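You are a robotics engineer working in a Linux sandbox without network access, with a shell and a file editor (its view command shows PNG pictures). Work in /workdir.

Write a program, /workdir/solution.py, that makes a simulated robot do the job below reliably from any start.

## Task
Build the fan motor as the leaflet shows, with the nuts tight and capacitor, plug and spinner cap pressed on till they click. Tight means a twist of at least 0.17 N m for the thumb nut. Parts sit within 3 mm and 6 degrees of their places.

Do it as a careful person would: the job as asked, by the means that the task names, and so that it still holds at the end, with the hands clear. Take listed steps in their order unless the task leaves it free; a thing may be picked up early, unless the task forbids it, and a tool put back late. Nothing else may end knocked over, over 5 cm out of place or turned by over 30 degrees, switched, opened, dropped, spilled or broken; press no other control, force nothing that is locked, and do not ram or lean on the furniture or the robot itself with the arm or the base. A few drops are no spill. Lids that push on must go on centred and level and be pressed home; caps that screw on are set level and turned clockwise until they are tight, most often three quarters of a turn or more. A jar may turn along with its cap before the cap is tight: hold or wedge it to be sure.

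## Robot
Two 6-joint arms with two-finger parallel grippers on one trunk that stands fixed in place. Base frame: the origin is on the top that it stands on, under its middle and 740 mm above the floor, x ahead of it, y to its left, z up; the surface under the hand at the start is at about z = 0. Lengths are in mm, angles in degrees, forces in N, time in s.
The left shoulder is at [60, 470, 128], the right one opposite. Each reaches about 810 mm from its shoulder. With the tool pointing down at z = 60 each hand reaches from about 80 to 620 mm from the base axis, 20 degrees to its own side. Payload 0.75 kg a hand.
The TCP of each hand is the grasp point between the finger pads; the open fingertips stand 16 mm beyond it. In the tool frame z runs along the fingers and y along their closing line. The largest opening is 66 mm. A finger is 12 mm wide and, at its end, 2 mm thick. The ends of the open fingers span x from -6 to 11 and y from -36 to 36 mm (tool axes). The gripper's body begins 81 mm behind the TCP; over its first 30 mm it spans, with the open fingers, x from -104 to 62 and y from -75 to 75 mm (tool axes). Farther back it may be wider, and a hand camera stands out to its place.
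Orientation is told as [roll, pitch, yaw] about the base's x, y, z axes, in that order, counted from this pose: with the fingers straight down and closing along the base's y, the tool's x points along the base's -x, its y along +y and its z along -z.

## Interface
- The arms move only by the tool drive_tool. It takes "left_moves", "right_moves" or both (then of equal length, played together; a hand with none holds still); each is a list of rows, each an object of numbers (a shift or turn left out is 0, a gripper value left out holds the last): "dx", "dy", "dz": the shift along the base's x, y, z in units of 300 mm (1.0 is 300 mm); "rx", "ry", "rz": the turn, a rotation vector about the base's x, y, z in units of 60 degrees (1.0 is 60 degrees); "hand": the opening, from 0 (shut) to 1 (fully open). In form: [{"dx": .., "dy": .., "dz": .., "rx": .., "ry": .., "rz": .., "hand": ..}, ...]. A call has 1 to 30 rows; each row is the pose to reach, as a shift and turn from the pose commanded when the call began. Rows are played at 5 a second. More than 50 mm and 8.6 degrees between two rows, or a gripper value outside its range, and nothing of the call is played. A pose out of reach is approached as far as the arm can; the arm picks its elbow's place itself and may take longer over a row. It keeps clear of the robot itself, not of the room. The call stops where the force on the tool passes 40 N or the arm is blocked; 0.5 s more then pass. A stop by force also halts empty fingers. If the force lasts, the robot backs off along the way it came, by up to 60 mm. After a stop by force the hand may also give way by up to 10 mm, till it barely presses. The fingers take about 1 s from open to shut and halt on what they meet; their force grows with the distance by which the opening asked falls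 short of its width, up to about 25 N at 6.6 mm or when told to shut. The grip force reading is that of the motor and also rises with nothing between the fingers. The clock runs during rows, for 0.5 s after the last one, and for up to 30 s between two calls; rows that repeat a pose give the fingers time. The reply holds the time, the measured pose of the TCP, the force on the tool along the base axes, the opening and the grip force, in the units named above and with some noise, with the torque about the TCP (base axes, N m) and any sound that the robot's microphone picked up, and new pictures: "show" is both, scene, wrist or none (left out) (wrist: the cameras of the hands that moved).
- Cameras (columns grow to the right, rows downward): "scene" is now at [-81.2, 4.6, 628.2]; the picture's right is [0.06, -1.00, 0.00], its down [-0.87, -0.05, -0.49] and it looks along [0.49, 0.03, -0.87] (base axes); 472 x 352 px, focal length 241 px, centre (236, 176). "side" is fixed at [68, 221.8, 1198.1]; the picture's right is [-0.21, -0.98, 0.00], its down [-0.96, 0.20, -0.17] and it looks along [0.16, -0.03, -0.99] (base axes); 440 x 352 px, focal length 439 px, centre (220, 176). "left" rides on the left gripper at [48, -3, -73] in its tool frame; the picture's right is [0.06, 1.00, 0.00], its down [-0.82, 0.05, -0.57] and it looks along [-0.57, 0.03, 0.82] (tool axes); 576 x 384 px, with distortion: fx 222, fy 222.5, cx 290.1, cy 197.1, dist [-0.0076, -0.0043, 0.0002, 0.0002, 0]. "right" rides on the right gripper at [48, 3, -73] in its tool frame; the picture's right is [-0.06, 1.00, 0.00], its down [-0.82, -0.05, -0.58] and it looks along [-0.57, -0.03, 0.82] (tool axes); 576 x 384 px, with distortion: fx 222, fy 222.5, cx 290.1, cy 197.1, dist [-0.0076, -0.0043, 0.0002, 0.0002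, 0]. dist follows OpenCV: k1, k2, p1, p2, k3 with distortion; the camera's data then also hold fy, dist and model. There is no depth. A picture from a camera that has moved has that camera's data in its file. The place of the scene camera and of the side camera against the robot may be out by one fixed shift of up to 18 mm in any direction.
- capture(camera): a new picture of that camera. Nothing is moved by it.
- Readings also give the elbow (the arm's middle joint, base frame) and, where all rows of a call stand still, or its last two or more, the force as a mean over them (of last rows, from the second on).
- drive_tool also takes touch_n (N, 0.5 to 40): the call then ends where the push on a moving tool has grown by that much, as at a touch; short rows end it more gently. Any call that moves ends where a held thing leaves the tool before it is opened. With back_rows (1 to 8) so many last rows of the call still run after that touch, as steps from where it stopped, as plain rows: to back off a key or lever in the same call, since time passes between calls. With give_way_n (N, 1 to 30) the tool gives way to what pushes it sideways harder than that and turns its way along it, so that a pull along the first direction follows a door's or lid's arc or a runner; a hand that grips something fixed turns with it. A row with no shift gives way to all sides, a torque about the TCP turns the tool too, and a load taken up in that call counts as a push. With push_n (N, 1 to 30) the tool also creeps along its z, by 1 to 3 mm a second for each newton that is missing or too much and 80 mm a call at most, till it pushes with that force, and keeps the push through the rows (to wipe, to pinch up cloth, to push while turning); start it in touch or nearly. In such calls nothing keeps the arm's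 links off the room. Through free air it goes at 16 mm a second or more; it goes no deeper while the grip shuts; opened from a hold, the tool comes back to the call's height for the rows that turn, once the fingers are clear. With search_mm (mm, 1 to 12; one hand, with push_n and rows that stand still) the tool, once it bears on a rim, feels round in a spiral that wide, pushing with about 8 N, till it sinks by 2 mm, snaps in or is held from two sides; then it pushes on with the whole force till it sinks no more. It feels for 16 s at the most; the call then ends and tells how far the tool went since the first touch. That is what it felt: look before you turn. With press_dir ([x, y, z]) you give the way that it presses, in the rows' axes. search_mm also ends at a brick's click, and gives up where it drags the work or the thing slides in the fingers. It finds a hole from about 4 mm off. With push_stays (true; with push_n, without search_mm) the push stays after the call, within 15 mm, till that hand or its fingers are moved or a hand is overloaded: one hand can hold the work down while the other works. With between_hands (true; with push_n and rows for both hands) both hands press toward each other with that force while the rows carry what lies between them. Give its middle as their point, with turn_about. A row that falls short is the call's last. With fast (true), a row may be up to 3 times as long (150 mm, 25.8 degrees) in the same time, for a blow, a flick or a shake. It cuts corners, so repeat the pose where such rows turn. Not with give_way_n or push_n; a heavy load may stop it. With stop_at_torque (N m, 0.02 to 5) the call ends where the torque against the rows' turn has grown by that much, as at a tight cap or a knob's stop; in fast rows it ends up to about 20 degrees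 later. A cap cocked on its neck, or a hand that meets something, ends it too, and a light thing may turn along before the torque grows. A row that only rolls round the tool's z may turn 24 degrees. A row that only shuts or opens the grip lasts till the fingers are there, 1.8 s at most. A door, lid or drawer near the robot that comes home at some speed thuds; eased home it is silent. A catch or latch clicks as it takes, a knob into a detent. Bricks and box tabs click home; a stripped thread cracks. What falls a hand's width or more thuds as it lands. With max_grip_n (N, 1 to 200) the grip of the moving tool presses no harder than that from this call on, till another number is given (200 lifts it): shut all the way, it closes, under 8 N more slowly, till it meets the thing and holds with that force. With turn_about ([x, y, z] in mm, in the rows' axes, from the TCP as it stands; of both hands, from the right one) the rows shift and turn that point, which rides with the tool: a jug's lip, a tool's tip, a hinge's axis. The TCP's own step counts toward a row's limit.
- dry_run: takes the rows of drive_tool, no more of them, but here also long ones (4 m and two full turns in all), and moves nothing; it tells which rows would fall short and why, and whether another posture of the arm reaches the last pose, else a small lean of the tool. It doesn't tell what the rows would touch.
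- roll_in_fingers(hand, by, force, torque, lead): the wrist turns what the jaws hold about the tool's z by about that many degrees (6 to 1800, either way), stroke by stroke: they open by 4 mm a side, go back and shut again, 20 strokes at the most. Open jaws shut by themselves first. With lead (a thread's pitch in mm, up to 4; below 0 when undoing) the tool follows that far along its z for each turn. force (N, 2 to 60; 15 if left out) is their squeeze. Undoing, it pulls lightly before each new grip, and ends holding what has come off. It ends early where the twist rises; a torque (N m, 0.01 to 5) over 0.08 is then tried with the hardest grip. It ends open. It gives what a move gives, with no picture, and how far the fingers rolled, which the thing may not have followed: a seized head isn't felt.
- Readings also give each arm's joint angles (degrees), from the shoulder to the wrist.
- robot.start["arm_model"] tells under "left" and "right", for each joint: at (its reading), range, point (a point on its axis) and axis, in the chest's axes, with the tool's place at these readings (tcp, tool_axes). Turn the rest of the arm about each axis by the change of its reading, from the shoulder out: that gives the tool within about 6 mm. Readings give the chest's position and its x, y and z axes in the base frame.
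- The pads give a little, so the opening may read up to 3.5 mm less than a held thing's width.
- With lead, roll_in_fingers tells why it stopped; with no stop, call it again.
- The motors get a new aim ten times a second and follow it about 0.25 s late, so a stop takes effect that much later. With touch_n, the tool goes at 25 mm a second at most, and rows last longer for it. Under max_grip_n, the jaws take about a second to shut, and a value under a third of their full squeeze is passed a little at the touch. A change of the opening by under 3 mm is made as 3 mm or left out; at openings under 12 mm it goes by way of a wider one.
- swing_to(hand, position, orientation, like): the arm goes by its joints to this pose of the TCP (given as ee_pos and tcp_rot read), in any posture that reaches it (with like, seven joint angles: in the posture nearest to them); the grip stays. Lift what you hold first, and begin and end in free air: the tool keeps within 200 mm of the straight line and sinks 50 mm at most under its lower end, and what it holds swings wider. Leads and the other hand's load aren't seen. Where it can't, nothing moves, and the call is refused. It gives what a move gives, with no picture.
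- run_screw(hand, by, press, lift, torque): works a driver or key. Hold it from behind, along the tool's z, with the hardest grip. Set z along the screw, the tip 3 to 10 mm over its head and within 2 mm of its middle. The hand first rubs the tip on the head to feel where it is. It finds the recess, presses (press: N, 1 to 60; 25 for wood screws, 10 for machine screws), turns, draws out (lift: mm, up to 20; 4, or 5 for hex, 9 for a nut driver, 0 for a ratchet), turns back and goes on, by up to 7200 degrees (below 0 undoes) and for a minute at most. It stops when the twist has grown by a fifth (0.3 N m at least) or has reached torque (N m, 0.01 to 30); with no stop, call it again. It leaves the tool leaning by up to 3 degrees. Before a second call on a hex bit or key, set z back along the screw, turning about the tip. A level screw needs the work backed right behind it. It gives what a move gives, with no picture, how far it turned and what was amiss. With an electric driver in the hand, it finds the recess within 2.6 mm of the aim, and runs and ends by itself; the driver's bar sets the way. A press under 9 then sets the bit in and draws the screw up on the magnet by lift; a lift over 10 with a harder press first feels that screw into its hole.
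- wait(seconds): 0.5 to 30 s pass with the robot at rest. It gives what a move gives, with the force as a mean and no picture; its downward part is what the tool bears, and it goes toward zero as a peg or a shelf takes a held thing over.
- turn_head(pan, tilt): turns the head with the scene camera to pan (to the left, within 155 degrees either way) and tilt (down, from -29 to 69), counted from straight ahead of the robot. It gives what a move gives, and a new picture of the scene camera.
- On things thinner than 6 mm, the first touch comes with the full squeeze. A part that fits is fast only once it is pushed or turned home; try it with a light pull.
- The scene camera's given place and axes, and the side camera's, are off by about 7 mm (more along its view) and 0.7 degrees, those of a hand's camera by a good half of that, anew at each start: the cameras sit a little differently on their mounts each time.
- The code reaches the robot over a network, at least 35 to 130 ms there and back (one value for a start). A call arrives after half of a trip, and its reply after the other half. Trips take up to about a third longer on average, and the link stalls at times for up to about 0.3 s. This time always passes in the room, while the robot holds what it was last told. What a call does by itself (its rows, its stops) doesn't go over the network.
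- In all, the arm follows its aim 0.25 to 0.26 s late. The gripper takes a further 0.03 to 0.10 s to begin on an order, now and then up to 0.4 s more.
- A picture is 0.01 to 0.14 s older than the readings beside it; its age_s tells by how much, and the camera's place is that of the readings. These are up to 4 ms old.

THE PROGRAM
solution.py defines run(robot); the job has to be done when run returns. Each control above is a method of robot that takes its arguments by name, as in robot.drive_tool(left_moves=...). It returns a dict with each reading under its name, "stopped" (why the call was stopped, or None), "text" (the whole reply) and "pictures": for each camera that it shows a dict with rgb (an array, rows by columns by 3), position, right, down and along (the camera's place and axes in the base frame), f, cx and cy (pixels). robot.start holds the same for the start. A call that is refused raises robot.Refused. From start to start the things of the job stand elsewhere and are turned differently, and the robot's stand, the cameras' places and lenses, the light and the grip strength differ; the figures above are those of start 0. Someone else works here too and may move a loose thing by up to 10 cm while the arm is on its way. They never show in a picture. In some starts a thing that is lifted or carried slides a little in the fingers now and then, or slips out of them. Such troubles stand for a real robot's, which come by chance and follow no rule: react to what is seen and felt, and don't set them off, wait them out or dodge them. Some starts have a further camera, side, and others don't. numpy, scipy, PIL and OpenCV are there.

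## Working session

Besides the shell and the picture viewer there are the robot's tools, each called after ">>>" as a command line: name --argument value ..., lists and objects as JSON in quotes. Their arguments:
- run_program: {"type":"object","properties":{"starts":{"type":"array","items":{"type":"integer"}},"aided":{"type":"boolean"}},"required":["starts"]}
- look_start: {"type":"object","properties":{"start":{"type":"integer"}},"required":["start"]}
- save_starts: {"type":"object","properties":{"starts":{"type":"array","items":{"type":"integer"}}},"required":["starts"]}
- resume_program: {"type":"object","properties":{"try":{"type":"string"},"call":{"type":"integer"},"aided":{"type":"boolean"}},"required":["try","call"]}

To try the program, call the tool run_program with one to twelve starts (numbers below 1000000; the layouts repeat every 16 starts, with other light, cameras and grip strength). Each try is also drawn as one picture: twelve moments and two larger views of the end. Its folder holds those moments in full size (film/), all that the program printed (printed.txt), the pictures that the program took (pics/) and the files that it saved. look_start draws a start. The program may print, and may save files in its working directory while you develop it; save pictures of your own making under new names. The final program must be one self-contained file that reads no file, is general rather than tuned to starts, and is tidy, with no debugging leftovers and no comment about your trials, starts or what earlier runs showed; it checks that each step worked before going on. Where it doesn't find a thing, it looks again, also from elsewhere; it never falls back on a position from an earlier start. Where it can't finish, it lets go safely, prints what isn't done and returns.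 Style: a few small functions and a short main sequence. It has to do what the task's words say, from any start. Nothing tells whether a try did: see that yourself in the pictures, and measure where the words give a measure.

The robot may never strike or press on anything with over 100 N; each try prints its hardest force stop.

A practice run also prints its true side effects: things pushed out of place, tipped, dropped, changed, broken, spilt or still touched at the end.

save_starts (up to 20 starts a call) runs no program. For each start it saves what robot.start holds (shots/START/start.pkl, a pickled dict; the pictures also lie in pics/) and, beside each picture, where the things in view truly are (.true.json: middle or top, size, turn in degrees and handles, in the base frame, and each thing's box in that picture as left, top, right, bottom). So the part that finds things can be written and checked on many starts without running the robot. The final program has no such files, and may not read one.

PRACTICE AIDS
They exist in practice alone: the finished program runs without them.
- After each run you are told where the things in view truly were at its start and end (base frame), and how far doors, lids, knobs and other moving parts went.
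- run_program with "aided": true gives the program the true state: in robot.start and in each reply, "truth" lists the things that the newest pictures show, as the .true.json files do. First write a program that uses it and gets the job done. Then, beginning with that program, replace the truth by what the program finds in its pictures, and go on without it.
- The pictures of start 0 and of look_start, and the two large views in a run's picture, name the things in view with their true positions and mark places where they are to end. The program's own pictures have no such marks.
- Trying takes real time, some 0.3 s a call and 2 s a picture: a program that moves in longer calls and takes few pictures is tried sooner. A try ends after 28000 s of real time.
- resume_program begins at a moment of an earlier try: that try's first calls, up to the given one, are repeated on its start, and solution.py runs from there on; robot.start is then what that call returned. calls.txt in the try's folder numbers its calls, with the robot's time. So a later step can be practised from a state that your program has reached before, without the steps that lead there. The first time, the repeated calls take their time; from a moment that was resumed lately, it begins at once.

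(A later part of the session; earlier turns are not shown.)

```bash
cd /workdir; cat src/d_arm.py; grep -n "NUT" src/c_models.py src/h_plan.py src/k_build.py src/i_bench.py src/j_handle.py src/f_find.py
```

```text
# ---------------------------------------------------------------- arms

UPPER_ARM, FOREARM, WRIST_TO_TCP = np.array([59.55, 0, 300]), 300.0, 199.7
JOINT_RANGES = np.array([(-170, 170), (-100, 67), (16, 174), (-150, 150), (10, 123), (-172, 172)])
# Degrees that each joint sags for a mm of lever of the elbow, the wrist, the tool and a load of 1 kg, and degrees
# that it trails unloaded.
SAG = np.array([(0, 0, 0, 0), (7, 14, 11, 20), (0, 11, 3, 11), (0, 0, 21, 50), (0, 0, 21, 50), (0, 0, 0, 0)]) / 1e4
FRICTION = np.array([0.18, 0.42, 0.25, 0.18, 0.2, 0.25])
SHOULDER = np.eye(6)[1]
FINGERS_DOWN = pose(np.diag([-1.0, 1, -1]))


def read_pose(reply, side):
    angles = Rotation.from_euler('xyz', reply[side + '_tcp_rot'], degrees=True)
    return pose(angles.as_matrix(), reply[side + '_ee_pos']) @ FINGERS_DOWN


def camera_pose(picture):
    u, _, v = np.linalg.svd(np.transpose([picture['right'], picture['down'], picture['along']]))
    return pose(u @ v, picture['position'])


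class Arm:
    """One arm. Its joints sag under their commands and trail them as they move, so the commands lead by as much."""

    def __init__(self, robot, side):
        self.robot, self.side, self.sign = robot, side, 1 if side == 'left' else -1
        self.shoulder = np.add(robot.start['arm_model'][side]['point'][1], robot.start['chest position']).round()
        self.offsets, self.white, self.clicked = np.zeros(6), None, False
        self.load, self.held_gap, self.fetched_from, self.shunned = None, 0, None, []
        self.note(robot.start)
        self.lead = self.lead_for(self.joints, 0)
        self.mount = inverse(self.tool) @ camera_pose(robot.start['pictures'][side])

    def note(self, reply):
        self.reply = reply
        self.joints = self.solve(read_pose(reply, self.side))[0] + self.offsets
        self.gap = reply[self.side + '_finger_gap']
        self.push = reply[self.side + '_ft_force'][2]
        self.clicked |= any(sound in reply.get('heard', '') for sound in ('click', 'snap'))

    @property
    def tool(self):
        return self.chain(self.joints)[0]

    def chain(self, joints):
        """The tool's pose at these joint angles, and a point and a direction of each joint's axis."""
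        axes = (-self.sign * Z, Y, Y, -self.sign * X, Y, -self.sign * X)
        links = (0 * X, UPPER_ARM, FOREARM * X, 0 * X, 0 * X, WRIST_TO_TCP * X)
        frame, points, directions = shift(*self.shoulder), [], []
        for angle, axis, link in zip(joints - np.array([0, 0, 90, 0, 0, 0]), axes, links):
            points.append(frame[:3, 3])
            directions.append(frame[:3, :3] @ axis)
            frame = frame @ turn(axis, angle) @ shift(*link)
        return frame @ turn(Y, 90), np.array(points), np.array(directions)

    def solve(self, tools):
        """The joint angles for one tool pose or a stack of them, and how many degrees of range each has to spare."""
        x, y, z = np.moveaxis(tools[..., :3, 3] - WRIST_TO_TCP * tools[..., :3, 2] - self.shoulder, -1, 0)
        upper, kink = np.linalg.norm(UPPER_ARM), np.arctan2(UPPER_ARM[0], UPPER_ARM[2])
        bend = np.arccos(np.clip((x * x + y * y + z * z - upper ** 2 - FOREARM ** 2) / (2 * upper * FOREARM), -1, 1))
        lean = np.arctan2(np.hypot(x, y), z) - np.arctan2(FOREARM * np.sin(bend), upper + FOREARM * np.cos(bend))
        heading = np.arctan2(y, x)
        forearm = Rotation.from_euler('yz', np.stack([lean + bend - np.pi / 2, heading], -1).reshape(-1, 2))
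        m = np.swapaxes(forearm.as_matrix(), 1, 2).reshape(tools[..., :3, :3].shape) @ tools[..., :3, :3]
        joints = np.degrees(np.stack([
            -self.sign * heading, lean - kink, bend + kink, -self.sign * np.arctan2(m[..., 1, 2], -m[..., 2, 2]),
            np.arccos(m[..., 0, 2].clip(-1, 1)), -self.sign * np.arctan2(m[..., 0, 1], -m[..., 0, 0])], -1))
        return joints, np.minimum(joints - JOINT_RANGES[:, 0], JOINT_RANGES[:, 1] - joints).min(axis=-1)

    def line(self, goal, joints):
        """Joint angles along the straight line to a tool pose, from where these joint angles put the tool."""
        start = self.chain(joints)[0]
        step = difference(goal, start)
        count = int(max(np.linalg.norm(step[:3]) / 20, np.degrees(np.linalg.norm(step[3:])) / 8)) + 1
        path = self.solve(np.array([nudged(start, step * n / count) for n in range(1, count + 1)]))[0]
        return list(np.unwrap(np.r_[[joints], path], period=360, axis=0)[1:])

    def lead_for(self, joints, ways):
        """How far the command lies from these joint angles while each joint moves up (1) or down (-1) or rests (0)."""
        tool, pivots, axes = self.chain(joints)
        load, mass = (apply(tool, self.load.middle), self.load.kind.mass) if self.load else (tool[:3, 3], 0)
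        levers = np.cross(axes[:, None], np.array([pivots[2], pivots[3], tool[:3, 3], load]) - pivots[:, None]) @ -Z
        sag = (SAG * levers) @ [1, 1, 1, mass]
        return ways * (FRICTION + 0.45 * np.abs(sag)) - sag

    def within_friction(self, factor):
        return self.lead.clip(self.lead_for(self.joints, -factor), self.lead_for(self.joints, factor))

    def commands(self, path, speed):
        """Joint commands that take the joints along a path at up to so many mm a second, and the way that each
        joint moves last. The first command only takes up the friction."""
        result, ways = [], np.zeros(6)
        for last, joints in zip([self.joints, *path], path):
            turned = np.where(np.abs(joints - last) > 0.05, np.sign(joints - last), ways)
            if not result or np.any(turned != ways):
                result.append(last + self.lead_for(last, 0.7 * turned))
            ways, gone = turned, difference(self.chain(joints)[0], self.chain(last)[0])
            count = int(max(np.linalg.norm(gone[:3]) / (speed / 5), np.degrees(np.linalg.norm(gone[3:])) / 7.5)) + 1
            result += list(np.linspace(result[-1], joints + self.lead_for(joints, ways), count + 1)[1:])
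        return result, ways

    def send(self, commands, opening=None, **options):
        """One call that plays joint commands, or none; tells whether it was stopped."""
        poses = [self.chain(joints - self.offsets)[0] for joints in [self.joints + self.lead, *commands]]
        steps = [difference(goal, poses[0]) / np.repeat([300, np.pi / 3], 3) for goal in poses[1:]]
        rows = [dict(zip(('dx', 'dy', 'dz', 'rx', 'ry', 'rz'), step.tolist())) for step in steps] or [{}, {}]
        if opening is not None:
            rows = [dict(row, hand=min(opening / 66, 1)) for row in rows]
        command = commands[-1] if len(commands) else self.joints + self.lead
        try:
            self.note(self.robot.drive_tool(**{self.side + '_moves': rows}, **options))
        except self.robot.Refused as refusal:
            self.lead = self.lead_for(self.joints, 0)
            log('REFUSED', refusal)
            raise Mishap(f'a move was refused ({refusal})')
        self.lead, stopped = command - self.joints, self.reply['stopped']
        if 'out of reach' in self.reply['text']:
            self.lead = self.within_friction(1)
        if stopped:
            self.lead = self.lead_for(self.joints, -0.7 * SHOULDER) * ('the measured one' not in stopped)
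        if self.load and self.gap < self.held_gap - 3:
            load, self.load = self.load, None
            raise Mishap(f'the {load.kind.name} slipped out of the fingers', Part(load.kind, self.tool @ load.at))
        return bool(stopped)

    def drive(self, path, speed=200, touching=False, show='none', **options):
        """Takes the joints along a path and tells whether they were stopped. A move through free air also shows how
        far the commands truly lead."""
        (commands, ways), chunk = self.commands(path, speed), 22
        if 'touch_n' in options:
            self.send([commands.pop(0)])
        commands += commands[-1:] * (show != 'none')
        for first in range(0, len(commands), chunk):
            if self.send(commands[first:first + chunk], show=show if first + chunk >= len(commands) else 'none', **options):
                return True
        if not touching:
            self.lead += np.where(ways, 0.6 * (self.lead_for(self.joints, ways) - self.lead), 0)
            self.lead = self.within_friction(1.4)
        return False

    def move(self, goal, **options):
        """A straight line to a tool pose."""
        return self.drive(self.line(goal, self.joints), **options)

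    def touch(self, goal, force=10, speed=25):
        """A straight line to a tool pose that ends where the hand bears on something; tells whether it does."""
        return self.move(goal, touching=True, touch_n=force, speed=speed)

    def feel(self, goal):
        """Like touch, but a touch only counts if it comes twice in one place, as friction feels much the same."""
        for _ in range(4):
            before = self.tool
            if not self.touch(goal):
                return False
            if np.linalg.norm((self.tool - before)[:3, 3]) < 2.5:
                break
        return True

    def roll(self, angle, speed=115, **options):
        """Turns the last joint alone to an angle, at so many degrees a second; tells whether it was stopped. The other
        joints ease off first, in a call of their own before a stop on torque, which goes by the first row's axis."""
        start = self.joints + self.within_friction(0.4)
        commands = list(np.linspace(start, np.r_[start[:5], angle], int(abs(angle - start[5]) / (speed / 5)) + 2))
        if 'stop_at_torque' in options:
            self.send([commands.pop(0)])
        return self.send(commands, **options)

    def grip(self, opening, **options):
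        self.send([], opening, **options)

    def trim(self, goal, point, tolerance, tries=3):
        """Works off what friction leaves of the way to a tool pose, as seen at a point in the tool's axes. Small
        errors go by the shoulder and the wrist alone, whose moves scatter least."""
        used, scale = [1, 3, 4, 5], np.array([1, 1, 1, 50])
        for number in range(tries):
            tool, pivots, axes = self.chain(self.joints)
            here = apply(tool, point)
            slopes = twist(pivots, axes, here)[[0, 1, 2, 5]][:, used] * scale[:, None]
            step = np.linalg.solve(slopes, np.r_[apply(goal, point) - here, difference(goal, tool)[5]] * scale)
            sizes = np.abs(step) * np.linalg.norm(slopes, axis=0)
            needed = sizes > np.maximum(tolerance * (1 + number / 4), [1, 0, 0, 0])
            log('    trim off', apply(goal, point) - here, 'tilt', difference(goal, tool)[3:] * 57.3, 'lead', self.lead - self.lead_for(self.joints, 0), 'push', self.push)
            if not needed.any():
                return
            if sizes[1:3].max() > 2.5:
                self.move(goal, speed=40)
            else:
                self.drive([self.joints + np.degrees(step * needed) @ np.eye(6)[used]])

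    def dipped(self, joints, mm):
        """The joint angles at which a turn of the shoulder alone has lowered the tool by so many mm."""
        return joints + SHOULDER * np.degrees(mm / np.linalg.norm((self.chain(joints)[0][:3, 3] - self.shoulder)[:2]))
src/c_models.py:140:NUT = Kind('thumb nut', nut_model(), ROUND, rests=(-Z, Z, X))
src/h_plan.py:45:    NUT: grips(pinch(9.5, 23, (3.5, 1)), endwise(14.6, 4)),
src/k_build.py:17:    *[Step(NUT, quarter @ shift(STUD, STUD, 97.2), None, [10.8], 7.5, 8) for quarter in QUARTERS],
src/i_bench.py:24:SMALL_KINDS = (((RED_POLE, YELLOW_POLE), ('red', 'copper'), 0, 12), ((YELLOW_POLE, NUT, SPACER), ('brass', 'yellow'), 0, 9),
```

```bash
cd /workdir; for s in 140 158; do echo == $s; grep -n "Mishap" runs/026_start$s/printed.txt | head -20; done; grep -n "" runs/026_start158/calls.txt | sed -n '600,640p' | cut -c1-330; echo; sed -n '728,770p' runs/026_start140/calls.txt | cut -c1-330
```

```text
== 140
1:Mishap: the thumb nut does not sit fast in its place.
2:Mishap: the hand has no room to take the thumb nut.
3:Mishap: the thumb nut lies another way round.
4:Mishap: the hand has no room to take the thumb nut.
5:Mishap: the thumb nut does not sit fast in its place.
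6:Mishap: the thumb nut does not sit fast in its place.
7:Mishap: the thumb nut does not sit fast in its place.
8:Mishap: the thumb nut does not sit fast in its place.
9:Mishap: the thumb nut does not sit fast in its place.
== 158
1:Mishap: the thumb nut does not sit fast in its place.
2:Mishap: the hand has no room to take the thumb nut.
3:Mishap: the hand has no room to take the thumb nut.
4:Mishap: the hand has no room to take the thumb nut.
5:Mishap: the hand has no room to take the thumb nut.
6:Mishap: the hand has no room to take the thumb nut.
7:Mishap: the hand has no room to take the thumb nut.
8:Mishap: the hand has no room to take the thumb nut.
9:Mishap: the hand has no room to take the thumb nut.
10:Mishap: the hand has no room to take the thumb nut.
600:600 1455.8 s drive_tool
601:601 1457.5 s drive_tool
602:602 1458.8 s drive_tool
603:603 1461.2 s drive_tool
604:604 1461.9 s drive_tool
605:605 1464.3 s drive_tool
606:606 1465.3 s drive_tool
607:607 1466.2 s drive_tool
608:608 1467.2 s drive_tool
609:609 1468.2 s drive_tool
610:610 1469.2 s drive_tool
611:611 1470.4 s drive_tool
612:612 1471.2 s drive_tool
613:613 1474.6 s drive_tool
614:614 1475.8 s drive_tool
615:615 1479.4 s drive_tool
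616:616 1480.5 s drive_tool
617:617 1481.7 s drive_tool
618:618 1482.4 s drive_tool
619:619 1487.8 s drive_tool
620:620 1488.9 s drive_tool
621:621 1492.5 s drive_tool
622:622 1493.5 s drive_tool
623:623 1494.4 s drive_tool
624:624 1495.4 s drive_tool
625:625 1496.5 s drive_tool
626:626 1497.3 s drive_tool
627:627 1502.3 s drive_tool
628:628 1503.4 s drive_tool
629:629 1504.4 s drive_tool
630:630 1508.0 s drive_tool
631:631 1508.9 s drive_tool
632:632 1509.9 s drive_tool
633:633 1511.0 s drive_tool
634:634 1511.8 s drive_tool
635:635 1516.1 s drive_tool
636:636 1517.2 s drive_tool
637:637 1520.8 s drive_tool
638:638 1522.0 s drive_tool
639:639 1522.7 s drive_tool
640:640 1527.8 s drive_tool

728 1746.6 s drive_tool
729 1747.5 s drive_tool
730 1749.1 s drive_tool
731 1749.9 s drive_tool
732 1751.9 s drive_tool
733 1753.3 s drive_tool
734 1755.1 s drive_tool
735 1759.3 s drive_tool
736 1760.5 s drive_tool
737 1762.7 s drive_tool
738 1764.0 s drive_tool
739 1765.8 s drive_tool
740 1771.6 s drive_tool
741 1772.8 s drive_tool
742 1773.9 s drive_tool
743 1774.9 s drive_tool
744 1775.9 s drive_tool
745 1776.8 s drive_tool
746 1777.8 s drive_tool
747 1779.6 s drive_tool
748 1780.3 s drive_tool
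749 1781.9 s drive_tool
750 1783.2 s drive_tool
751 1784.9 s drive_tool
752 1786.1 s drive_tool
753 1788.5 s drive_tool
754 1789.2 s drive_tool
755 1791.7 s drive_tool
756 1792.7 s drive_tool
757 1793.6 s drive_tool
758 1794.6 s drive_tool
759 1795.6 s drive_tool
760 1796.5 s drive_tool
761 1797.9 s drive_tool
762 1799.4 s drive_tool
763 1800.8 s drive_tool
764 1802.6 s drive_tool
765 1803.9 s drive_tool
766 1804.9 s drive_tool
767 1805.6 s drive_tool
768 1807.9 s drive_tool
769 1808.8 s drive_tool
770 1809.9 s drive_tool
```

```bash
cd /workdir; grep -n "def nut_model" -A12 src/c_models.py; cat src/k_build.py; sed -n 1,70p src/h_plan.py
```

```text
81:def nut_model():
82-    return lathe([(3.2, 0), (6, 0), (6, 4.5), (11.5, 4.5), (11.5, 14.6), (3.2, 14.6), (3.2, 0)], 'brass')
83-
84-
85-def capacitor_model():
86-    label = box(-15.4, 15.4, 7.7, 7.8, 20.5, 26.5, 'steel')
87-    return box(-18.8, 18.8, -7.7, 7.7, 0.15, 29.85, 'black') + placed(label, QUARTERS[0], QUARTERS[2])
88-
89-
90-def impeller_model():
91-    half = np.array([(19.3, 10.4, 7.6), (42.5, 30.9, 8.7), (67.5, 44, 8.1), (81.5, 40.2, 6.7), (100.2, 15.2, 2.4)])
92-    edge = np.r_[half * [1, -1, -1], half[::-1]] + 13 * Z
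93-    spine = edge * [0.99, 0, 0] + 13 * Z


# ---------------------------------------------------------------- bringing a part to its place

# A step gives the part, its place on the base, the built-in part that guides it, how far above its place it meets
# rims, below what height it counts as in, and how far the hand may lean.
Step = collections.namedtuple('Step', 'kind place guide rims slack lean', defaults=(3, 15))
STEPS = [
    Step(BEARING, shift(z=24.1), None, [4], 5.5, 0),
    Step(YOKE, shift(z=40.1), None, [67.9]),
    *[Step(kind, turn(Z, angle) @ shift(32.6, 0, 28.6), YOKE, [37.5, 26.1], lean=8)
      for kind, angle in ((RED_POLE, 90), (RED_POLE, 270), (YELLOW_POLE, 0), (YELLOW_POLE, 180))],
    Step(ROTOR, shift(z=24.1), BEARING, [42, 28.8, 9], 4.5),
    Step(SPACER, shift(z=70.1), ROTOR, [96, 46.6]),
    Step(BEARING, shift(z=84.1), ROTOR, [82, 32.6]),
    Step(SHIELD, shift(z=66.1), None, [41.9], 2),
    *[Step(NUT, quarter @ shift(STUD, STUD, 97.2), None, [10.8], 7.5, 8) for quarter in QUARTERS],
    Step(PLUG, shift(0, 85, 24.1), None, [9], 3.5, 8),
    Step(CAPACITOR, shift(0, -85, 24.1), None, [8.5], 3.5, 8),
    Step(COLLAR, shift(z=116.7), None, [49.4]),
    Step(IMPELLER, shift(z=126.7), None, [39.4]),
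    Step(CAP, shift(z=154.2), None, [11.9], 7, 8),
]
CLICKING = PLUG, CAPACITOR, CAP
# Where to try a part, along the tool's x and y from where its place is seen. The camera is least sure along x.
PECKS = ((0, 0), (-1.1, 0), (1.1, 0), (-0.5, 0.8), (-0.5, -0.8), (-2, 0), (0, 0), (2, 0), (0.5, 1.2), (0.5, -1.2))


def drift(bench, view):
    """The small move that takes the motor from where it is kept to where this view shows it."""
    base = bench.fixed[BASE]
    others = [(kind, at) for kind, at in view.hand + bench.near(base[:3, 3]) if kind is not BASE]
    fitted = fit(BASE, [view], base, stiffness(0.7, 0.18, lever=view.at[:3, 3] - base[:3, 3]), others)
    log('   base share %.2f len %.0f' % (fitted.share, fitted.length), difference(fitted.at, base) * DEG)
    dump(view, [(BASE, fitted.at)], 'base', others)
    return fitted.at @ inverse(base)


def beside(bench, part, view, moved):
    """What may hide a built-in part in a view that shows the motor moved by so much."""
    return view.hand + [(kind, moved @ at) for kind, at in bench.near(part.middle, but=[part])]


def place_of(bench, step):
    """Where a step's part belongs, going by how its guide sits."""
    guide = next((part for part in bench.built if part.kind is step.guide), None)
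    if not guide:
        return bench.fixed[BASE] @ step.place
    nominal = bench.fixed[BASE] @ next(other.place for other in STEPS if other.kind is step.guide)
    leaning = onto(Z, guide.at[:3, 2]) if step.guide is ROTOR else np.eye(4)
    foot = np.r_[guide.at[:2, 3], nominal[2, 3]]
    return shift(*foot) @ leaning @ shift(*-nominal[:3, 3]) @ bench.fixed[BASE] @ step.place


def over(arm, place, height):
    """The tool's pose that has the part in the hand so far above a place."""
    return place @ shift(z=height) @ inverse(arm.load.at)


def height_over(arm, place):
    return (inverse(place) @ arm.tool @ arm.load.at)[2, 3]


def sight(bench, step, view):
    """Measures the hold, the motor and the guide in one view, and gives the step's place as that view has it."""
    check_hold(bench, bench.left, view)
    moved = drift(bench, view)
    for guide in [part for part in bench.built if part.kind is step.guide is not BEARING]:
        seen = fit(guide.kind, [view], moved @ guide.at, stiffness(0.3, 0.4), beside(bench, guide, view, moved))
        log('   guide', guide.kind.name, 'share %.2f len %.0f' % (seen.share, seen.length), difference(seen.at, moved @ guide.at) * DEG, 'lean %.1f' % angle_between(seen.at[:3, 2], moved[:3, 2]), off_truth(apply(seen.at, guide.kind.middle)))
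        dump(view, [(guide.kind, seen.at)], 'guide', beside(bench, guide, view, moved))
        guide.at = inverse(moved) @ seen.at
    return moved @ place_of(bench, step)


def aim(bench, step):
    """Brings the part in the left hand over its place, turned as suits the arm best, and gives that place."""
    arm, place, height = bench.left, place_of(bench, step), max(step.rims[0], 78 * (step.kind is SHIELD)) + 12
    tools = place @ step.kind.alike @ inverse(arm.load.at)
    spare = arm.solve(shift(z=height + 3) @ tools)[1]
    awkward = costs(arm, tools, arm.gap + 8, bench.relief()).clip(0, 50) + (10 - spare).clip(0) / 5 + 20 * tools[:, 2, 2]
    arm.load.at = arm.load.at @ inverse(step.kind.alike[awkward.argmin()])
    for _ in range(3):
        goal = over(arm, place, height)
        place = sight(bench, step, bench.look(arm, goal))
        if np.linalg.norm((over(arm, place, height) - goal)[:3, 3]) < 2:
            break
    return place


def dip(arm, place, rim):
    """Lowers the part in the hand a little past a rim by the shoulder alone, whose moves scatter least and press
    lightly. Tells whether the part got past."""
    ready = arm.chain(arm.dipped(arm.solve(over(arm, place, rim))[0], -3))[0]
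    if not arm.feel(ready):
        arm.trim(ready, arm.load.at[:3, 3], 0.45)
        log('  over rim', rim, off_place(arm, place))
        arm.drive([arm.dipped(arm.joints, height_over(arm, place) - rim + 7)], 10, True)
    log('  dipped', rim, off_place(arm, place))
    return height_over(arm, place) < rim - 2


def wedge(arm, place, rim, depth, relief):
    """Gets a box past the rim of a socket that is barely wider. Tilted, it dips in with one corner and slides into
    the socket's corner, where it stays while it comes upright. Tells whether that corner stopped it."""
    def tilted(rise, aside, height, share=1):
        corner, (x, y) = shift(*half * np.sign(rise)), share * rise / (2 * half)
        return over(arm, place @ shift(*aside * np.sign(rise), height) @ nudged(corner, [0, 0, 0, -y, x, 0]) @ inverse(corner), 0)

    half, rises = arm.load.kind.corners[:, :2].max(axis=0), np.concatenate([rectangle(-2.6, 2.6, -y, y) for y in (1.3, 1.9, 2.6)])
    rise = rises[np.argmin(costs(arm, np.array([tilted(rise, 0, rim) for rise in rises]), arm.gap, relief) - 2 * np.abs(rises[:, 1]))]
    ready = arm.chain(arm.dipped(arm.solve(tilted(rise, -2, rim))[0], -3))[0]
    if arm.feel(ready):
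        return False
    arm.trim(ready, arm.load.at[:3, 3], 0.7)
    log('  over rim', rise, (inverse(place)[:3, :3] @ (apply(arm.tool, arm.load.at[:3, 3]) - apply(ready, arm.load.at[:3, 3]))))
    slid = np.array([tilted(rise, 3.4, rim - depth, share) for share in np.linspace(1, 0, 6)])
    arm.drive([arm.dipped(arm.joints, depth + 2.5), *arm.solve(slid)[0]], 10, True)
    log('  wedged', rim, off_place(arm, place))
    return np.max((inverse(place) @ arm.tool @ arm.load.at)[:2, 3] * np.sign(rise)) < 2.3


def press(arm, goal, forces):
    """Pushes toward a tool pose, harder each time, till something has clicked."""
    for force in forces:
        arm.touch(goal, force, 8)
        log('  pressed', force, 'short by %.1f' % (arm.tool - goal)[2, 3], 'push', arm.push, arm.reply.get('heard'))
        if arm.clicked:
            return


def sink(arm, place, slack):
    """Lowers the part in the hand along its guide, till it is in or stops twice in one place."""
    last = np.inf
    while slack < height_over(arm, place) < last - 1.5:
        aside, last = (inverse(place) @ arm.tool @ arm.load.at)[:2, 3], height_over(arm, place)
        arm.touch(over(arm, place @ shift(*aside * 0.6), -6), 8, 15)
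        log('  sunk', off_place(arm, place))


def lower(bench, step):
    """Lowers the part in the left hand to its place, as far as it goes once it is past the rims. Where it bears on
    a rim, it is lifted and tried again a little aside."""
    arm, place, rims, boxy = bench.left, aim(bench, step), step.rims, step.kind in BOXES
    for number, peck in enumerate(PECKS):
        aside, depth = shift(*arm.tool[:2, :2] @ peck) @ place, 5.5 + min(number, 3)
        if all(wedge(arm, aside, rim, depth, bench.relief()) if boxy else dip(arm, aside, rim) for rim in rims):
            sink(arm, aside, step.slack)
            press(arm, over(arm, aside, -12), (14, 19) * (step.kind in CLICKING))
        height = height_over(arm, place)
        rims = [rim for rim in step.rims if rim < height + 5]
        log(' PECK', step.kind.name, peck, 'height %.1f' % height, 'IN' if height < step.slack or not rims or (boxy and arm.clicked) else 'blocked %.1f' % (height - rims[0]))
        if height < step.slack or not rims or (boxy and arm.clicked):
            return
        arm.move(shift(z=max(rims[0] - height, 0) + 7) @ arm.tool, speed=30, show='wrist')
        place = sight(bench, step, seen_by(arm))
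    arm.move(shift(z=step.rims[0] + 15 - height_over(arm, place)) @ arm.tool, speed=40)
    raise Mishap(f'the {step.kind.name} would not go in')


# ---------------------------------------------------------------- grips, and room for the hand

TIP = 16
PADS = np.array([3.25, 0, 12.0])
APPROACH = 36
SPARE_OPENING = 10
YAWS = np.array([turn(Z, yaw) for yaw in range(0, 360, 30)])
MAST = Solid(tube(0, 34, 0, 700, 'black'), 50)

Grips = collections.namedtuple('Grips', 'holds widths leans halfway costs')


def pinch(height, width, depths, heading=0, radius=0, cost=0.0, leans=(0, 143)):
    """Grips on a point of a thing, closing along its y turned by a heading. The fingertips go by each of the depths
    beyond the point, and the hand leans from the thing's axis by so many degrees at least and at most."""
    point = turn(Z, heading) @ shift(0, radius, height)
    return [(point @ turn(Y, lean) @ half @ FINGERS_DOWN @ shift(-PADS[0], 0, depth - TIP), width, abs(lean),
             35 < abs(lean) < 55, cost + 0.4 * n) for lean in np.arange(-180, 180, 7.5) if leans[0] <= abs(lean) <= leans[1]
            for half in QUARTERS[::2] for n, depth in enumerate(depths)]


def endwise(length, depth):
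    """Grips on both ends of a thing that lies on its side."""
    return [(turn(Z, angle) @ shift(z=length / 2) @ turn(X, 90) @ half @ FINGERS_DOWN @ shift(-PADS[0], 0, depth - TIP), length, 90, False, 2.0)
            for angle in range(0, 360, 15) for half in QUARTERS[::2]]


def grips(*pinches):
    return Grips(*map(np.array, zip(*itertools.chain(*pinches))))


POLE_GRIPS = grips(*[pinch(height, 13.2, (depth,), 90, leans=leans) for height, depth, leans in
                     ((44.5, 1.5, (0, 25)), (47.2, 3, (30, 60)), (47.2, -4, (65, 90)), (3.8, -4, (90, 115)), (3.8, 2, (120, 143)))],
                   pinch(44.5, 27.6, (3, -1), cost=0.5), endwise(51, 3))
GRIPS = {
    BEARING: grips(pinch(6.5, 30, (1.6,), leans=(0, 30)), pinch(5, 30, (2.5, 1), leans=(35, 90)), endwise(9, 3)),
    YOKE: grips(pinch(17, 27.2, (8,), -45, 53.6, leans=(0, 30))),
    RED_POLE: POLE_GRIPS,
    YELLOW_POLE: POLE_GRIPS,
    ROTOR: grips(pinch(128, 8, (8,), leans=(0, 30)), pinch(34, 41.6, (6,), cost=1, leans=(45, 90))),
    SPACER: grips(pinch(7, 18, (3, 1)), endwise(14, 4)),
    SHIELD: grips(pinch(32, 39.8, (6,), leans=(0, 15))),
    NUT: grips(pinch(9.5, 23, (3.5, 1)), endwise(14.6, 4)),
    PLUG: grips(pinch(20, 24, (4, 1, -1.5), 90), pinch(20, 11.6, (4,), cost=0.3), endwise(28, 4)),
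    CAPACITOR: grips(pinch(21, 38, (5, 2, 0), 90), pinch(21, 15.6, (5,), cost=0.3), endwise(30, 4)),
    COLLAR: grips(pinch(5.5, 22, (2.8, 1)), endwise(10, 4)),
    IMPELLER: grips(pinch(22, 42, (4.5,), -95, leans=(0, 15))),
    CAP: grips(pinch(8, 26, (4, 1)), endwise(23, 5)),
}


def hand_shape():
    """Points on the hand, each with the way it goes as the hand opens, in groups. Each group comes with the margins
    in mm, to the side and below, from those that it must keep to those that it had better keep."""
    def spaced(corners, step=8):
        lines = [np.linspace(a, b, int(np.linalg.norm(a - b, axis=-1).max() / step) + 2) for a, b in zip(corners, corners[1:])]
        return np.concatenate([line[:-1] for line in lines] + [corners[-1:]])

    def shell(*spans):
        points = np.array(list(itertools.product(*(np.linspace(a, b, (b - a) // 13 + 2) for a, b in spans))))
        return points[np.isin(points[:, 0], spans[0]) | np.isin(points[:, 1], spans[1]) | (points[:, 2] == spans[2][1])]

    loops = [loop for corners in finger_corners(0.01) for loop in spaced(corners.reshape(-1, 4, 3))]
    fingers = np.concatenate([spaced(np.r_[loop, loop[:1]], 8 if loop[0, 2] < -10 else 4)[:-1] for loop in loops])
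    ways, low = np.sign(fingers) * Y / 2, fingers[:, 2] > -10
    body = np.concatenate([shell((-38, 30), (-75, 75), (-110, -81)), shell((-105, -38), (-27, 27), (-145, -88)),
                           shell((30, 62), (-14, 14), (-110, -66)), *[ring(50, z, 10) for z in (-160, -200, -240)]])
    return [(((-1.5, -2.5), (0, -1.2), (1.5, 0.7), (3, 0.7), (6, 0.7)), fingers[low], ways[low]),
```

```bash
cd /workdir; ls runs/026_start158/pics | grep -E "^(59|6[0-9])" | grep png | tr '\n' ' '; echo; ls runs/026_start140/pics | grep -E "^(7[2-9]|8[0-9]|9[0-9])[0-9]" | grep png | tr '\n' ' '; echo; sed -n 70,175p src/h_plan.py; sed -n 1,42p src/j_handle.py; sed -n 100,200p src/j_handle.py
```

```text
595_left.png 597_left.png 604_left.png 606_left.png 613_left.png 631_left.png 632_left.png 633_left.png 635_left.png 636_left.png 638_left.png 640_left.png 647_left.png 649_left.png 657_left.png 
721_right.png 725_left.png 730_left.png 732_left.png 739_left.png 764_left.png 765_left.png 766_left.png 769_left.png 770_left.png 772_left.png 773_left.png 774_left.png 776_left.png 777_left.png 778_left.png 780_left.png 786_left.png 788_left.png 793_left.png 794_left.png 798_left.png 800_left.png 811_left.png 825_left.png 836_left.png 847_left.png 857_left.png 862_left.png 873_left.png 884_left.png 924_left.png 933_left.png 938_left.png 956_left.png 998_left.png 
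    return [(((-1.5, -2.5), (0, -1.2), (1.5, 0.7), (3, 0.7), (6, 0.7)), fingers[low], ways[low]),
            (((0, -1), (1.5, 1), (3, 1.5), (6, 2), (12, 3)), fingers[~low], ways[~low]),
            (((3, -1), (6, 2), (9, 4.5), (12, 8), (24, 13)), body, 0 * body)]


HAND = hand_shape()


def costs(arm, tools, openings, relief):
    """How awkward each of these tool poses is; infinite where it is out of reach or the hand has no room."""
    shape = tools.shape[:-2]
    tools, openings = tools.reshape(-1, 4, 4), np.broadcast_to(openings, shape).ravel()
    total = np.where((tools[:, 2, 2] < -0.5) & (np.abs(tools[:, 2, 1]) < 0.5), 1 + tools[:, 2, 2] + 2 * np.abs(tools[:, 2, 1]), np.inf)
    fine = np.flatnonzero(np.isfinite(total))
    if len(fine):
        joints, spare = arm.solve(tools[fine])
        spare = np.minimum(spare, arm.solve(tools[fine] @ shift(z=-APPROACH))[1])
        total[fine] += np.where(spare < 2, np.inf, (14 - spare).clip(0) / 10)
        total[fine] += np.abs(joints - arm.joints).max(axis=1) / 400 + np.abs(joints[:, 3]) / 200
    for shunned in arm.shunned:
        total += 3 * (np.linalg.norm((tools - shunned)[:, :3] * [80, 80, 80, 1], axis=(1, 2)) < 45)
    for margins, points, ways in HAND:
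        fine = np.flatnonzero(np.isfinite(total))
        for chunk in np.array_split(fine, len(fine) // 400 + 1):
            spots = apply(np.float32(tools[chunk]), np.float32(points + ways * openings[chunk, None, None]))
            cells = relief.cells(spots)
            for (aside, below), cost in zip(margins, (np.inf, 15, 4, 0.6, 0.25)):
                total[chunk[np.any(relief.grown(aside)[cells] + below > spots[..., 2], axis=-1)]] += cost
    return total.reshape(shape)


def roomy(arm, tool, openings, relief):
    """The widest of these openings that isn't awkward at a tool pose."""
    openings = np.minimum(openings, 66)
    return openings[np.argmin(costs(arm, np.array([tool] * len(openings)), openings, relief) - openings / 60)]


def via(arm, end, height, pull):
    """The highest tool pose within reach, up to a height, over a spot so many mm nearer the shoulder than a pose."""
    inward = pull * unit((arm.shoulder - end[:3, 3]) * [1, 1, 0])
    rungs = np.array([shift(*inward + up * Z) @ end for up in np.linspace(max(height - end[2, 3], 0), 0, 12)] + [end])
    joints, spare = arm.solve(rungs)
    fine = (spare > 1.5) & (np.abs(joints[:, 5] - joints[-1, 5]) < 90)
    return rungs[fine.argmax()] if fine.any() else end


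def route(arm, goal, relief, floor):
    """Joint angles along a short way to a tool pose that keeps the hand and its load clear of things, and that
    crosses the table no lower than the floor. Near the mast it may swing out round it."""
    points = np.concatenate([points + ways * arm.gap for _, points, ways in HAND]
                            + ([apply(arm.load.at, arm.load.kind.hull)] if arm.load else []))
    ends, best = (arm.tool, goal), (np.inf, None)
    swings = (0, 10, 22) if max(arm.joints[0], arm.solve(goal)[0][0]) > 78 else (0,)
    for detour, height, pull, swing in sorted((height + 2 * pull + 6 * swing, height, pull, swing) for height in range(0, 360, 30)
                                              for pull in (0, 30, 90) for swing in swings):
        if detour / 100 > best[0] or 0 < height <= min(end[2, 3] for end in ends):
            continue
        first, second = (via(arm, end, height, pull) for end in ends)
        up, joints = arm.line(first, arm.joints), arm.solve(second)[0]
        count = int(max(np.abs(joints - up[-1]).max() / 5, np.linalg.norm(first - second) / 15, swing)) + 2
        across = np.linspace(up[-1], joints, count)
        across[:, 0] -= swing * np.sin(np.linspace(0, np.pi, count))
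        path = up + list(across) + arm.line(goal, joints)
        spots = apply(np.array([arm.chain(angles)[0] for angles in path]), points)
        cost = detour / 100 + sum(weight * np.any(relief.under(spots, margin) + margin > spots[..., 2], axis=1).sum()
                                  for margin, weight in ((0, 30), (6, 3), (13.5, 0.5)))
        if np.linalg.norm((ends[0] - goal)[:2, 3]) > 40:
            too_low = (floor - spots[len(up):len(up) + count, :, 2].min(axis=1)).clip(0)
            cost += too_low.max() / 50 + too_low.mean() / 20
        best = min(best, (cost, path), key=lambda pair: pair[0])
    return best[1]


def resting(kind):
    """The poses in which a kind of thing can be set down with its middle over the origin; the upright ones first."""
    alike = kind.alike[::ROUND // 2] if kind.round else kind.alike
    turned = [rest @ same for rest in kind.rests for same in alike]
    poses = [shift(*-apply(at, kind.middle)[:2], -apply(at, kind.hull)[:, 2].min()) @ at for at in turned]
    return np.array(poses), np.arange(len(poses)) < len(alike)


def free_spots(arms, relief, radius, near):
    """Poses on flat tops with room for a thing of this radius that these arms reach, and what each costs."""
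    flat = (relief.heights < 12.5) & (cv2.dilate(relief.heights, None) == cv2.erode(relief.heights, None))
    grid = np.mgrid[110:440:6, -150:440:6, :1].reshape(3, -1).T * 1.0
    room = cv2.distanceTransform(np.uint8(flat), cv2.DIST_L2, 5)[relief.cells(grid)] * relief.CELL - radius
    cost = np.where(room > 3, (45 - room).clip(0) / 20, np.inf) + np.linalg.norm(grid - near, axis=1) / 300
    cost += sum(relief.under(grid, margin) > 95 for margin in (60, 110))
    for arm in arms:
        reach = np.linalg.norm((grid - arm.shoulder)[:, :2], axis=1)
        cost += ((reach - 520).clip(0) / 50) ** 2 + (260 - reach).clip(0) / 30
    chosen = []
    while len(chosen) < 10 and np.isfinite(cost.min()):
        spot = grid[cost.argmin()]
        chosen.append((shift(*spot[:2], relief.under(spot)), cost.min()))
        cost[np.linalg.norm(grid - spot, axis=1) < 35] = np.inf
    if not chosen:
        raise Unfinished('there is no free spot to put a part down')
    return map(np.array, zip(*chosen))


# ---------------------------------------------------------------- picking up and putting down

SPARE_OPENINGS = np.array([SPARE_OPENING, 15, 22])


def swung(degrees, slide=0):
    """In the tool's axes, a turn about the line between the finger pads, and a slide along the fingers."""
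    return shift(*PADS + slide * Z) @ turn(Y, degrees) @ shift(*-PADS)


def pick_costs(arm, kind, at, relief):
    """What it costs to take a part with each of its grips, and the pose, among those that look alike, to take it at."""
    grips = GRIPS[kind]
    table = costs(arm, (at @ kind.alike)[:, None] @ grips.holds, grips.widths + SPARE_OPENING, relief)
    strain = kind.mass * (max(np.linalg.norm((apply(at, kind.middle) - arm.shoulder)[:2]) - 560, 0) / 22) ** 2
    return table.min(axis=0) + grips.costs + strain, at @ kind.alike[table.argmin(axis=0)]


def best_put(bench, arm, kind, holds, widths, extras, relief, near):
    """The best way to set a part down for the left hand from one of these holds, each with its extra cost: the
    whole cost, the hold's number and the part's pose. If it is laid on its side, standing it up is part of the cost."""
    def best(places, onward):
        table = costs(arm, places[:, None] @ holds, widths + SPARE_OPENING, relief) + onward[:, None] + extras
        place, hold = np.unravel_index(table.argmin(), table.shape)
        return table.min(), hold, places[place]

    rests, upright = resting(kind)
    spots, onward = free_spots({arm, bench.left}, relief, np.linalg.norm(apply(rests[0], kind.hull)[:, :2], axis=1).max(), near)
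    places, onward = (spots[:, None] @ YAWS).reshape(-1, 1, 4, 4) @ rests, onward.repeat(len(YAWS))[:, None]
    stood = best(places[:, upright].reshape(-1, 4, 4), onward.repeat(upright.sum()))
    grips = Grips(*(column[GRIPS[kind].halfway] for column in GRIPS[kind]))
    if stood[0] < extras.min() + 5.5 or not len(grips.holds):
        return stood
    tables = np.array([costs(other, places[:, :, None] @ grips.holds, grips.widths + SPARE_OPENING, relief) for other in bench.arms])
    standing = (tables + onward[..., None])[:, :, upright].min(axis=(1, 2), keepdims=True) + grips.costs
    onward = onward + 4 + (tables + standing).min(axis=(0, 3))
    kept = np.isfinite(onward) & ~upright & (relief.settle(kind, places)[..., 2, 3] < places[..., 2, 3] + 0.5)
    return min(stood, best(places[kept], onward[kept]), key=lambda put: put[0]) if kept.any() else stood


            break
    goal = part.at @ hold
    if not arm.feel(goal):
        arm.trim(goal, PADS, 0.9)
    log('   at grip', difference(inverse(goal) @ arm.tool, np.eye(4)) * DEG, 'push', arm.push)
    if np.linalg.norm((arm.tool - goal)[:3, 3]) < 4:
        arm.grip(0)
    log('   gripped gap %.1f (width %.1f) force %.1f' % (arm.gap, width, arm.reply[arm.side + '_finger_force']))
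    if not 0.82 * width - 4 < arm.gap < width + 2:
        arm.shunned.append(goal)
        let_go(arm, opening)
        bench.loose.remove(part)
        raise Mishap(f'the fingers missed the {part.kind.name}', part)
    bench.loose.remove(part)
    at = inverse(arm.tool) @ part.at
    arm.load, arm.held_gap, arm.fetched_from = Part(part.kind, shift(y=-apply(at @ hold, PADS)[1]) @ at), arm.gap, part.at
    arm.move(shift(z=35) @ arm.tool, speed=60, show='wrist')
    check_hold(bench, arm, seen_by(arm))


def let_go(arm, opening):
    """Opens the hand and draws it back; gives the view from there."""
    arm.load = None
    arm.grip(max(opening, arm.gap))
    arm.move(arm.tool @ shift(z=-APPROACH), speed=70, show='wrist')
    return seen_by(arm)


def put_down(bench, arm, far_from=()):
    """Sets the part in a hand down on a free spot that the left hand reaches, far from some other parts, or else
    where it came from. It may come down a little askew, and right itself."""
    load, width, askew = arm.load, arm.gap + 2, np.array([0, -3, 3, -6, 6])
    relief = Relief([(MAST, shift(*part.middle)) for part in far_from], bench.relief().heights)
    holds = np.array([inverse(load.at) @ swung(degrees) for degrees in askew])
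    cost, best, place = best_put(bench, arm, load.kind, holds, width, np.abs(askew) * (0.3 + load.kind.mass), relief, arm.tool[:3, 3] * [1, 1, 0])
    place = place if np.isfinite(cost) else arm.fetched_from
    log('  put', load.kind.name, 'cost', cost, 'at', place[:3, 3], 'axis', place[:3, 2])
    set_down(bench, arm, place, swung(askew[best]), roomy(arm, place @ holds[best], width + SPARE_OPENINGS, relief))


def set_down(bench, arm, place, swing, opening):
    load = arm.load
    check_hold(bench, arm, bench.look(arm, shift(z=18) @ place @ inverse(load.at) @ swing))
    goal = place @ inverse(load.at) @ swing
    arm.move(shift(z=5) @ goal, speed=50)
    for _ in range(2):
        arm.touch(shift(z=-8) @ goal, 6, 12)
        if (arm.tool - goal)[2, 3] < 3:
            break
    log('   down', difference(arm.tool @ load.at, place) * DEG, 'push', arm.push)
    part = Part(load.kind, shift(*(apply(arm.tool, load.middle) - apply(place, load.kind.middle))[:2]) @ place)
    bench.loose.append(part)
    refit(bench, part, let_go(arm, opening))


# A plan gives its cost, the arm, the part, the pose to take it at, the grip, and whether it can then go straight in.
Plan = collections.namedtuple('Plan', 'cost arm part at grip direct')


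def moving_plans(bench, part, relief):
    """For each arm, the best way to take a part and set it down elsewhere."""
    grips = GRIPS[part.kind]
    for arm in bench.arms:
        picking, poses = pick_costs(arm, part.kind, part.at, relief)
        some = np.union1d(np.argsort(picking)[:40], np.flatnonzero(grips.halfway | (grips.leans > 125)))
        some = some[np.isfinite(picking[some])]
        if len(some):
            cost, best, _ = best_put(bench, arm, part.kind, grips.holds[some], grips.widths[some], picking[some], relief, part.middle * [1, 1, 0])
            yield Plan(3 + cost, arm, part, poses[some[best]], some[best], False)


def best_plan(bench, parts, fitting):
    """The best way to get one of these parts nearer its place, given what it costs to fit it with each grip."""
    plans, reliefs = [], [bench.relief(but=[part]) for part in parts]
    for part, relief in zip(parts, reliefs):
        picking, poses = pick_costs(bench.left, part.kind, part.at, relief)
        best = np.argmin(picking + fitting)
        plans.append(Plan(picking[best] + fitting[best], bench.left, part, poses[best], best, True))
    for part, relief in zip(parts, reliefs):
        if min(plan.cost for plan in plans) > 4 + 2 * (len(plans) > len(parts)):
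            plans += moving_plans(bench, part, relief)
    log(' plans', np.array([plan.cost for plan in plans]))
    return min(plans, key=lambda plan: plan.cost)


def carry_out(bench, plan, far_from=()):
    grips, plan.part.at = GRIPS[plan.part.kind], plan.at
    log(' plan', plan.part.kind.name, plan.part.middle, 'direct' if plan.direct else 'move', plan.arm.side, 'cost %.1f lean %.0f width %.0f tool tilt %.0f' % (plan.cost, grips.leans[plan.grip], grips.widths[plan.grip], angle_between((plan.at @ grips.holds[plan.grip])[:3, 2], -Z)))
    pick(bench, plan.arm, plan.part, grips.holds[plan.grip], grips.widths[plan.grip])
    if not plan.direct:
        put_down(bench, plan.arm, far_from)


def awkwardness(bench, part, relief):
    """The least that it costs either hand to take a part."""
    return min(30, *[pick_costs(arm, part.kind, part.at, relief)[0].min() for arm in bench.arms])


def move_away(bench, part, far_from=()):
    """Sets a part down elsewhere, if that can be done; tells whether it could."""
    plans = [plan for plan in moving_plans(bench, part, bench.relief(but=[part])) if plan.cost < 25]
```

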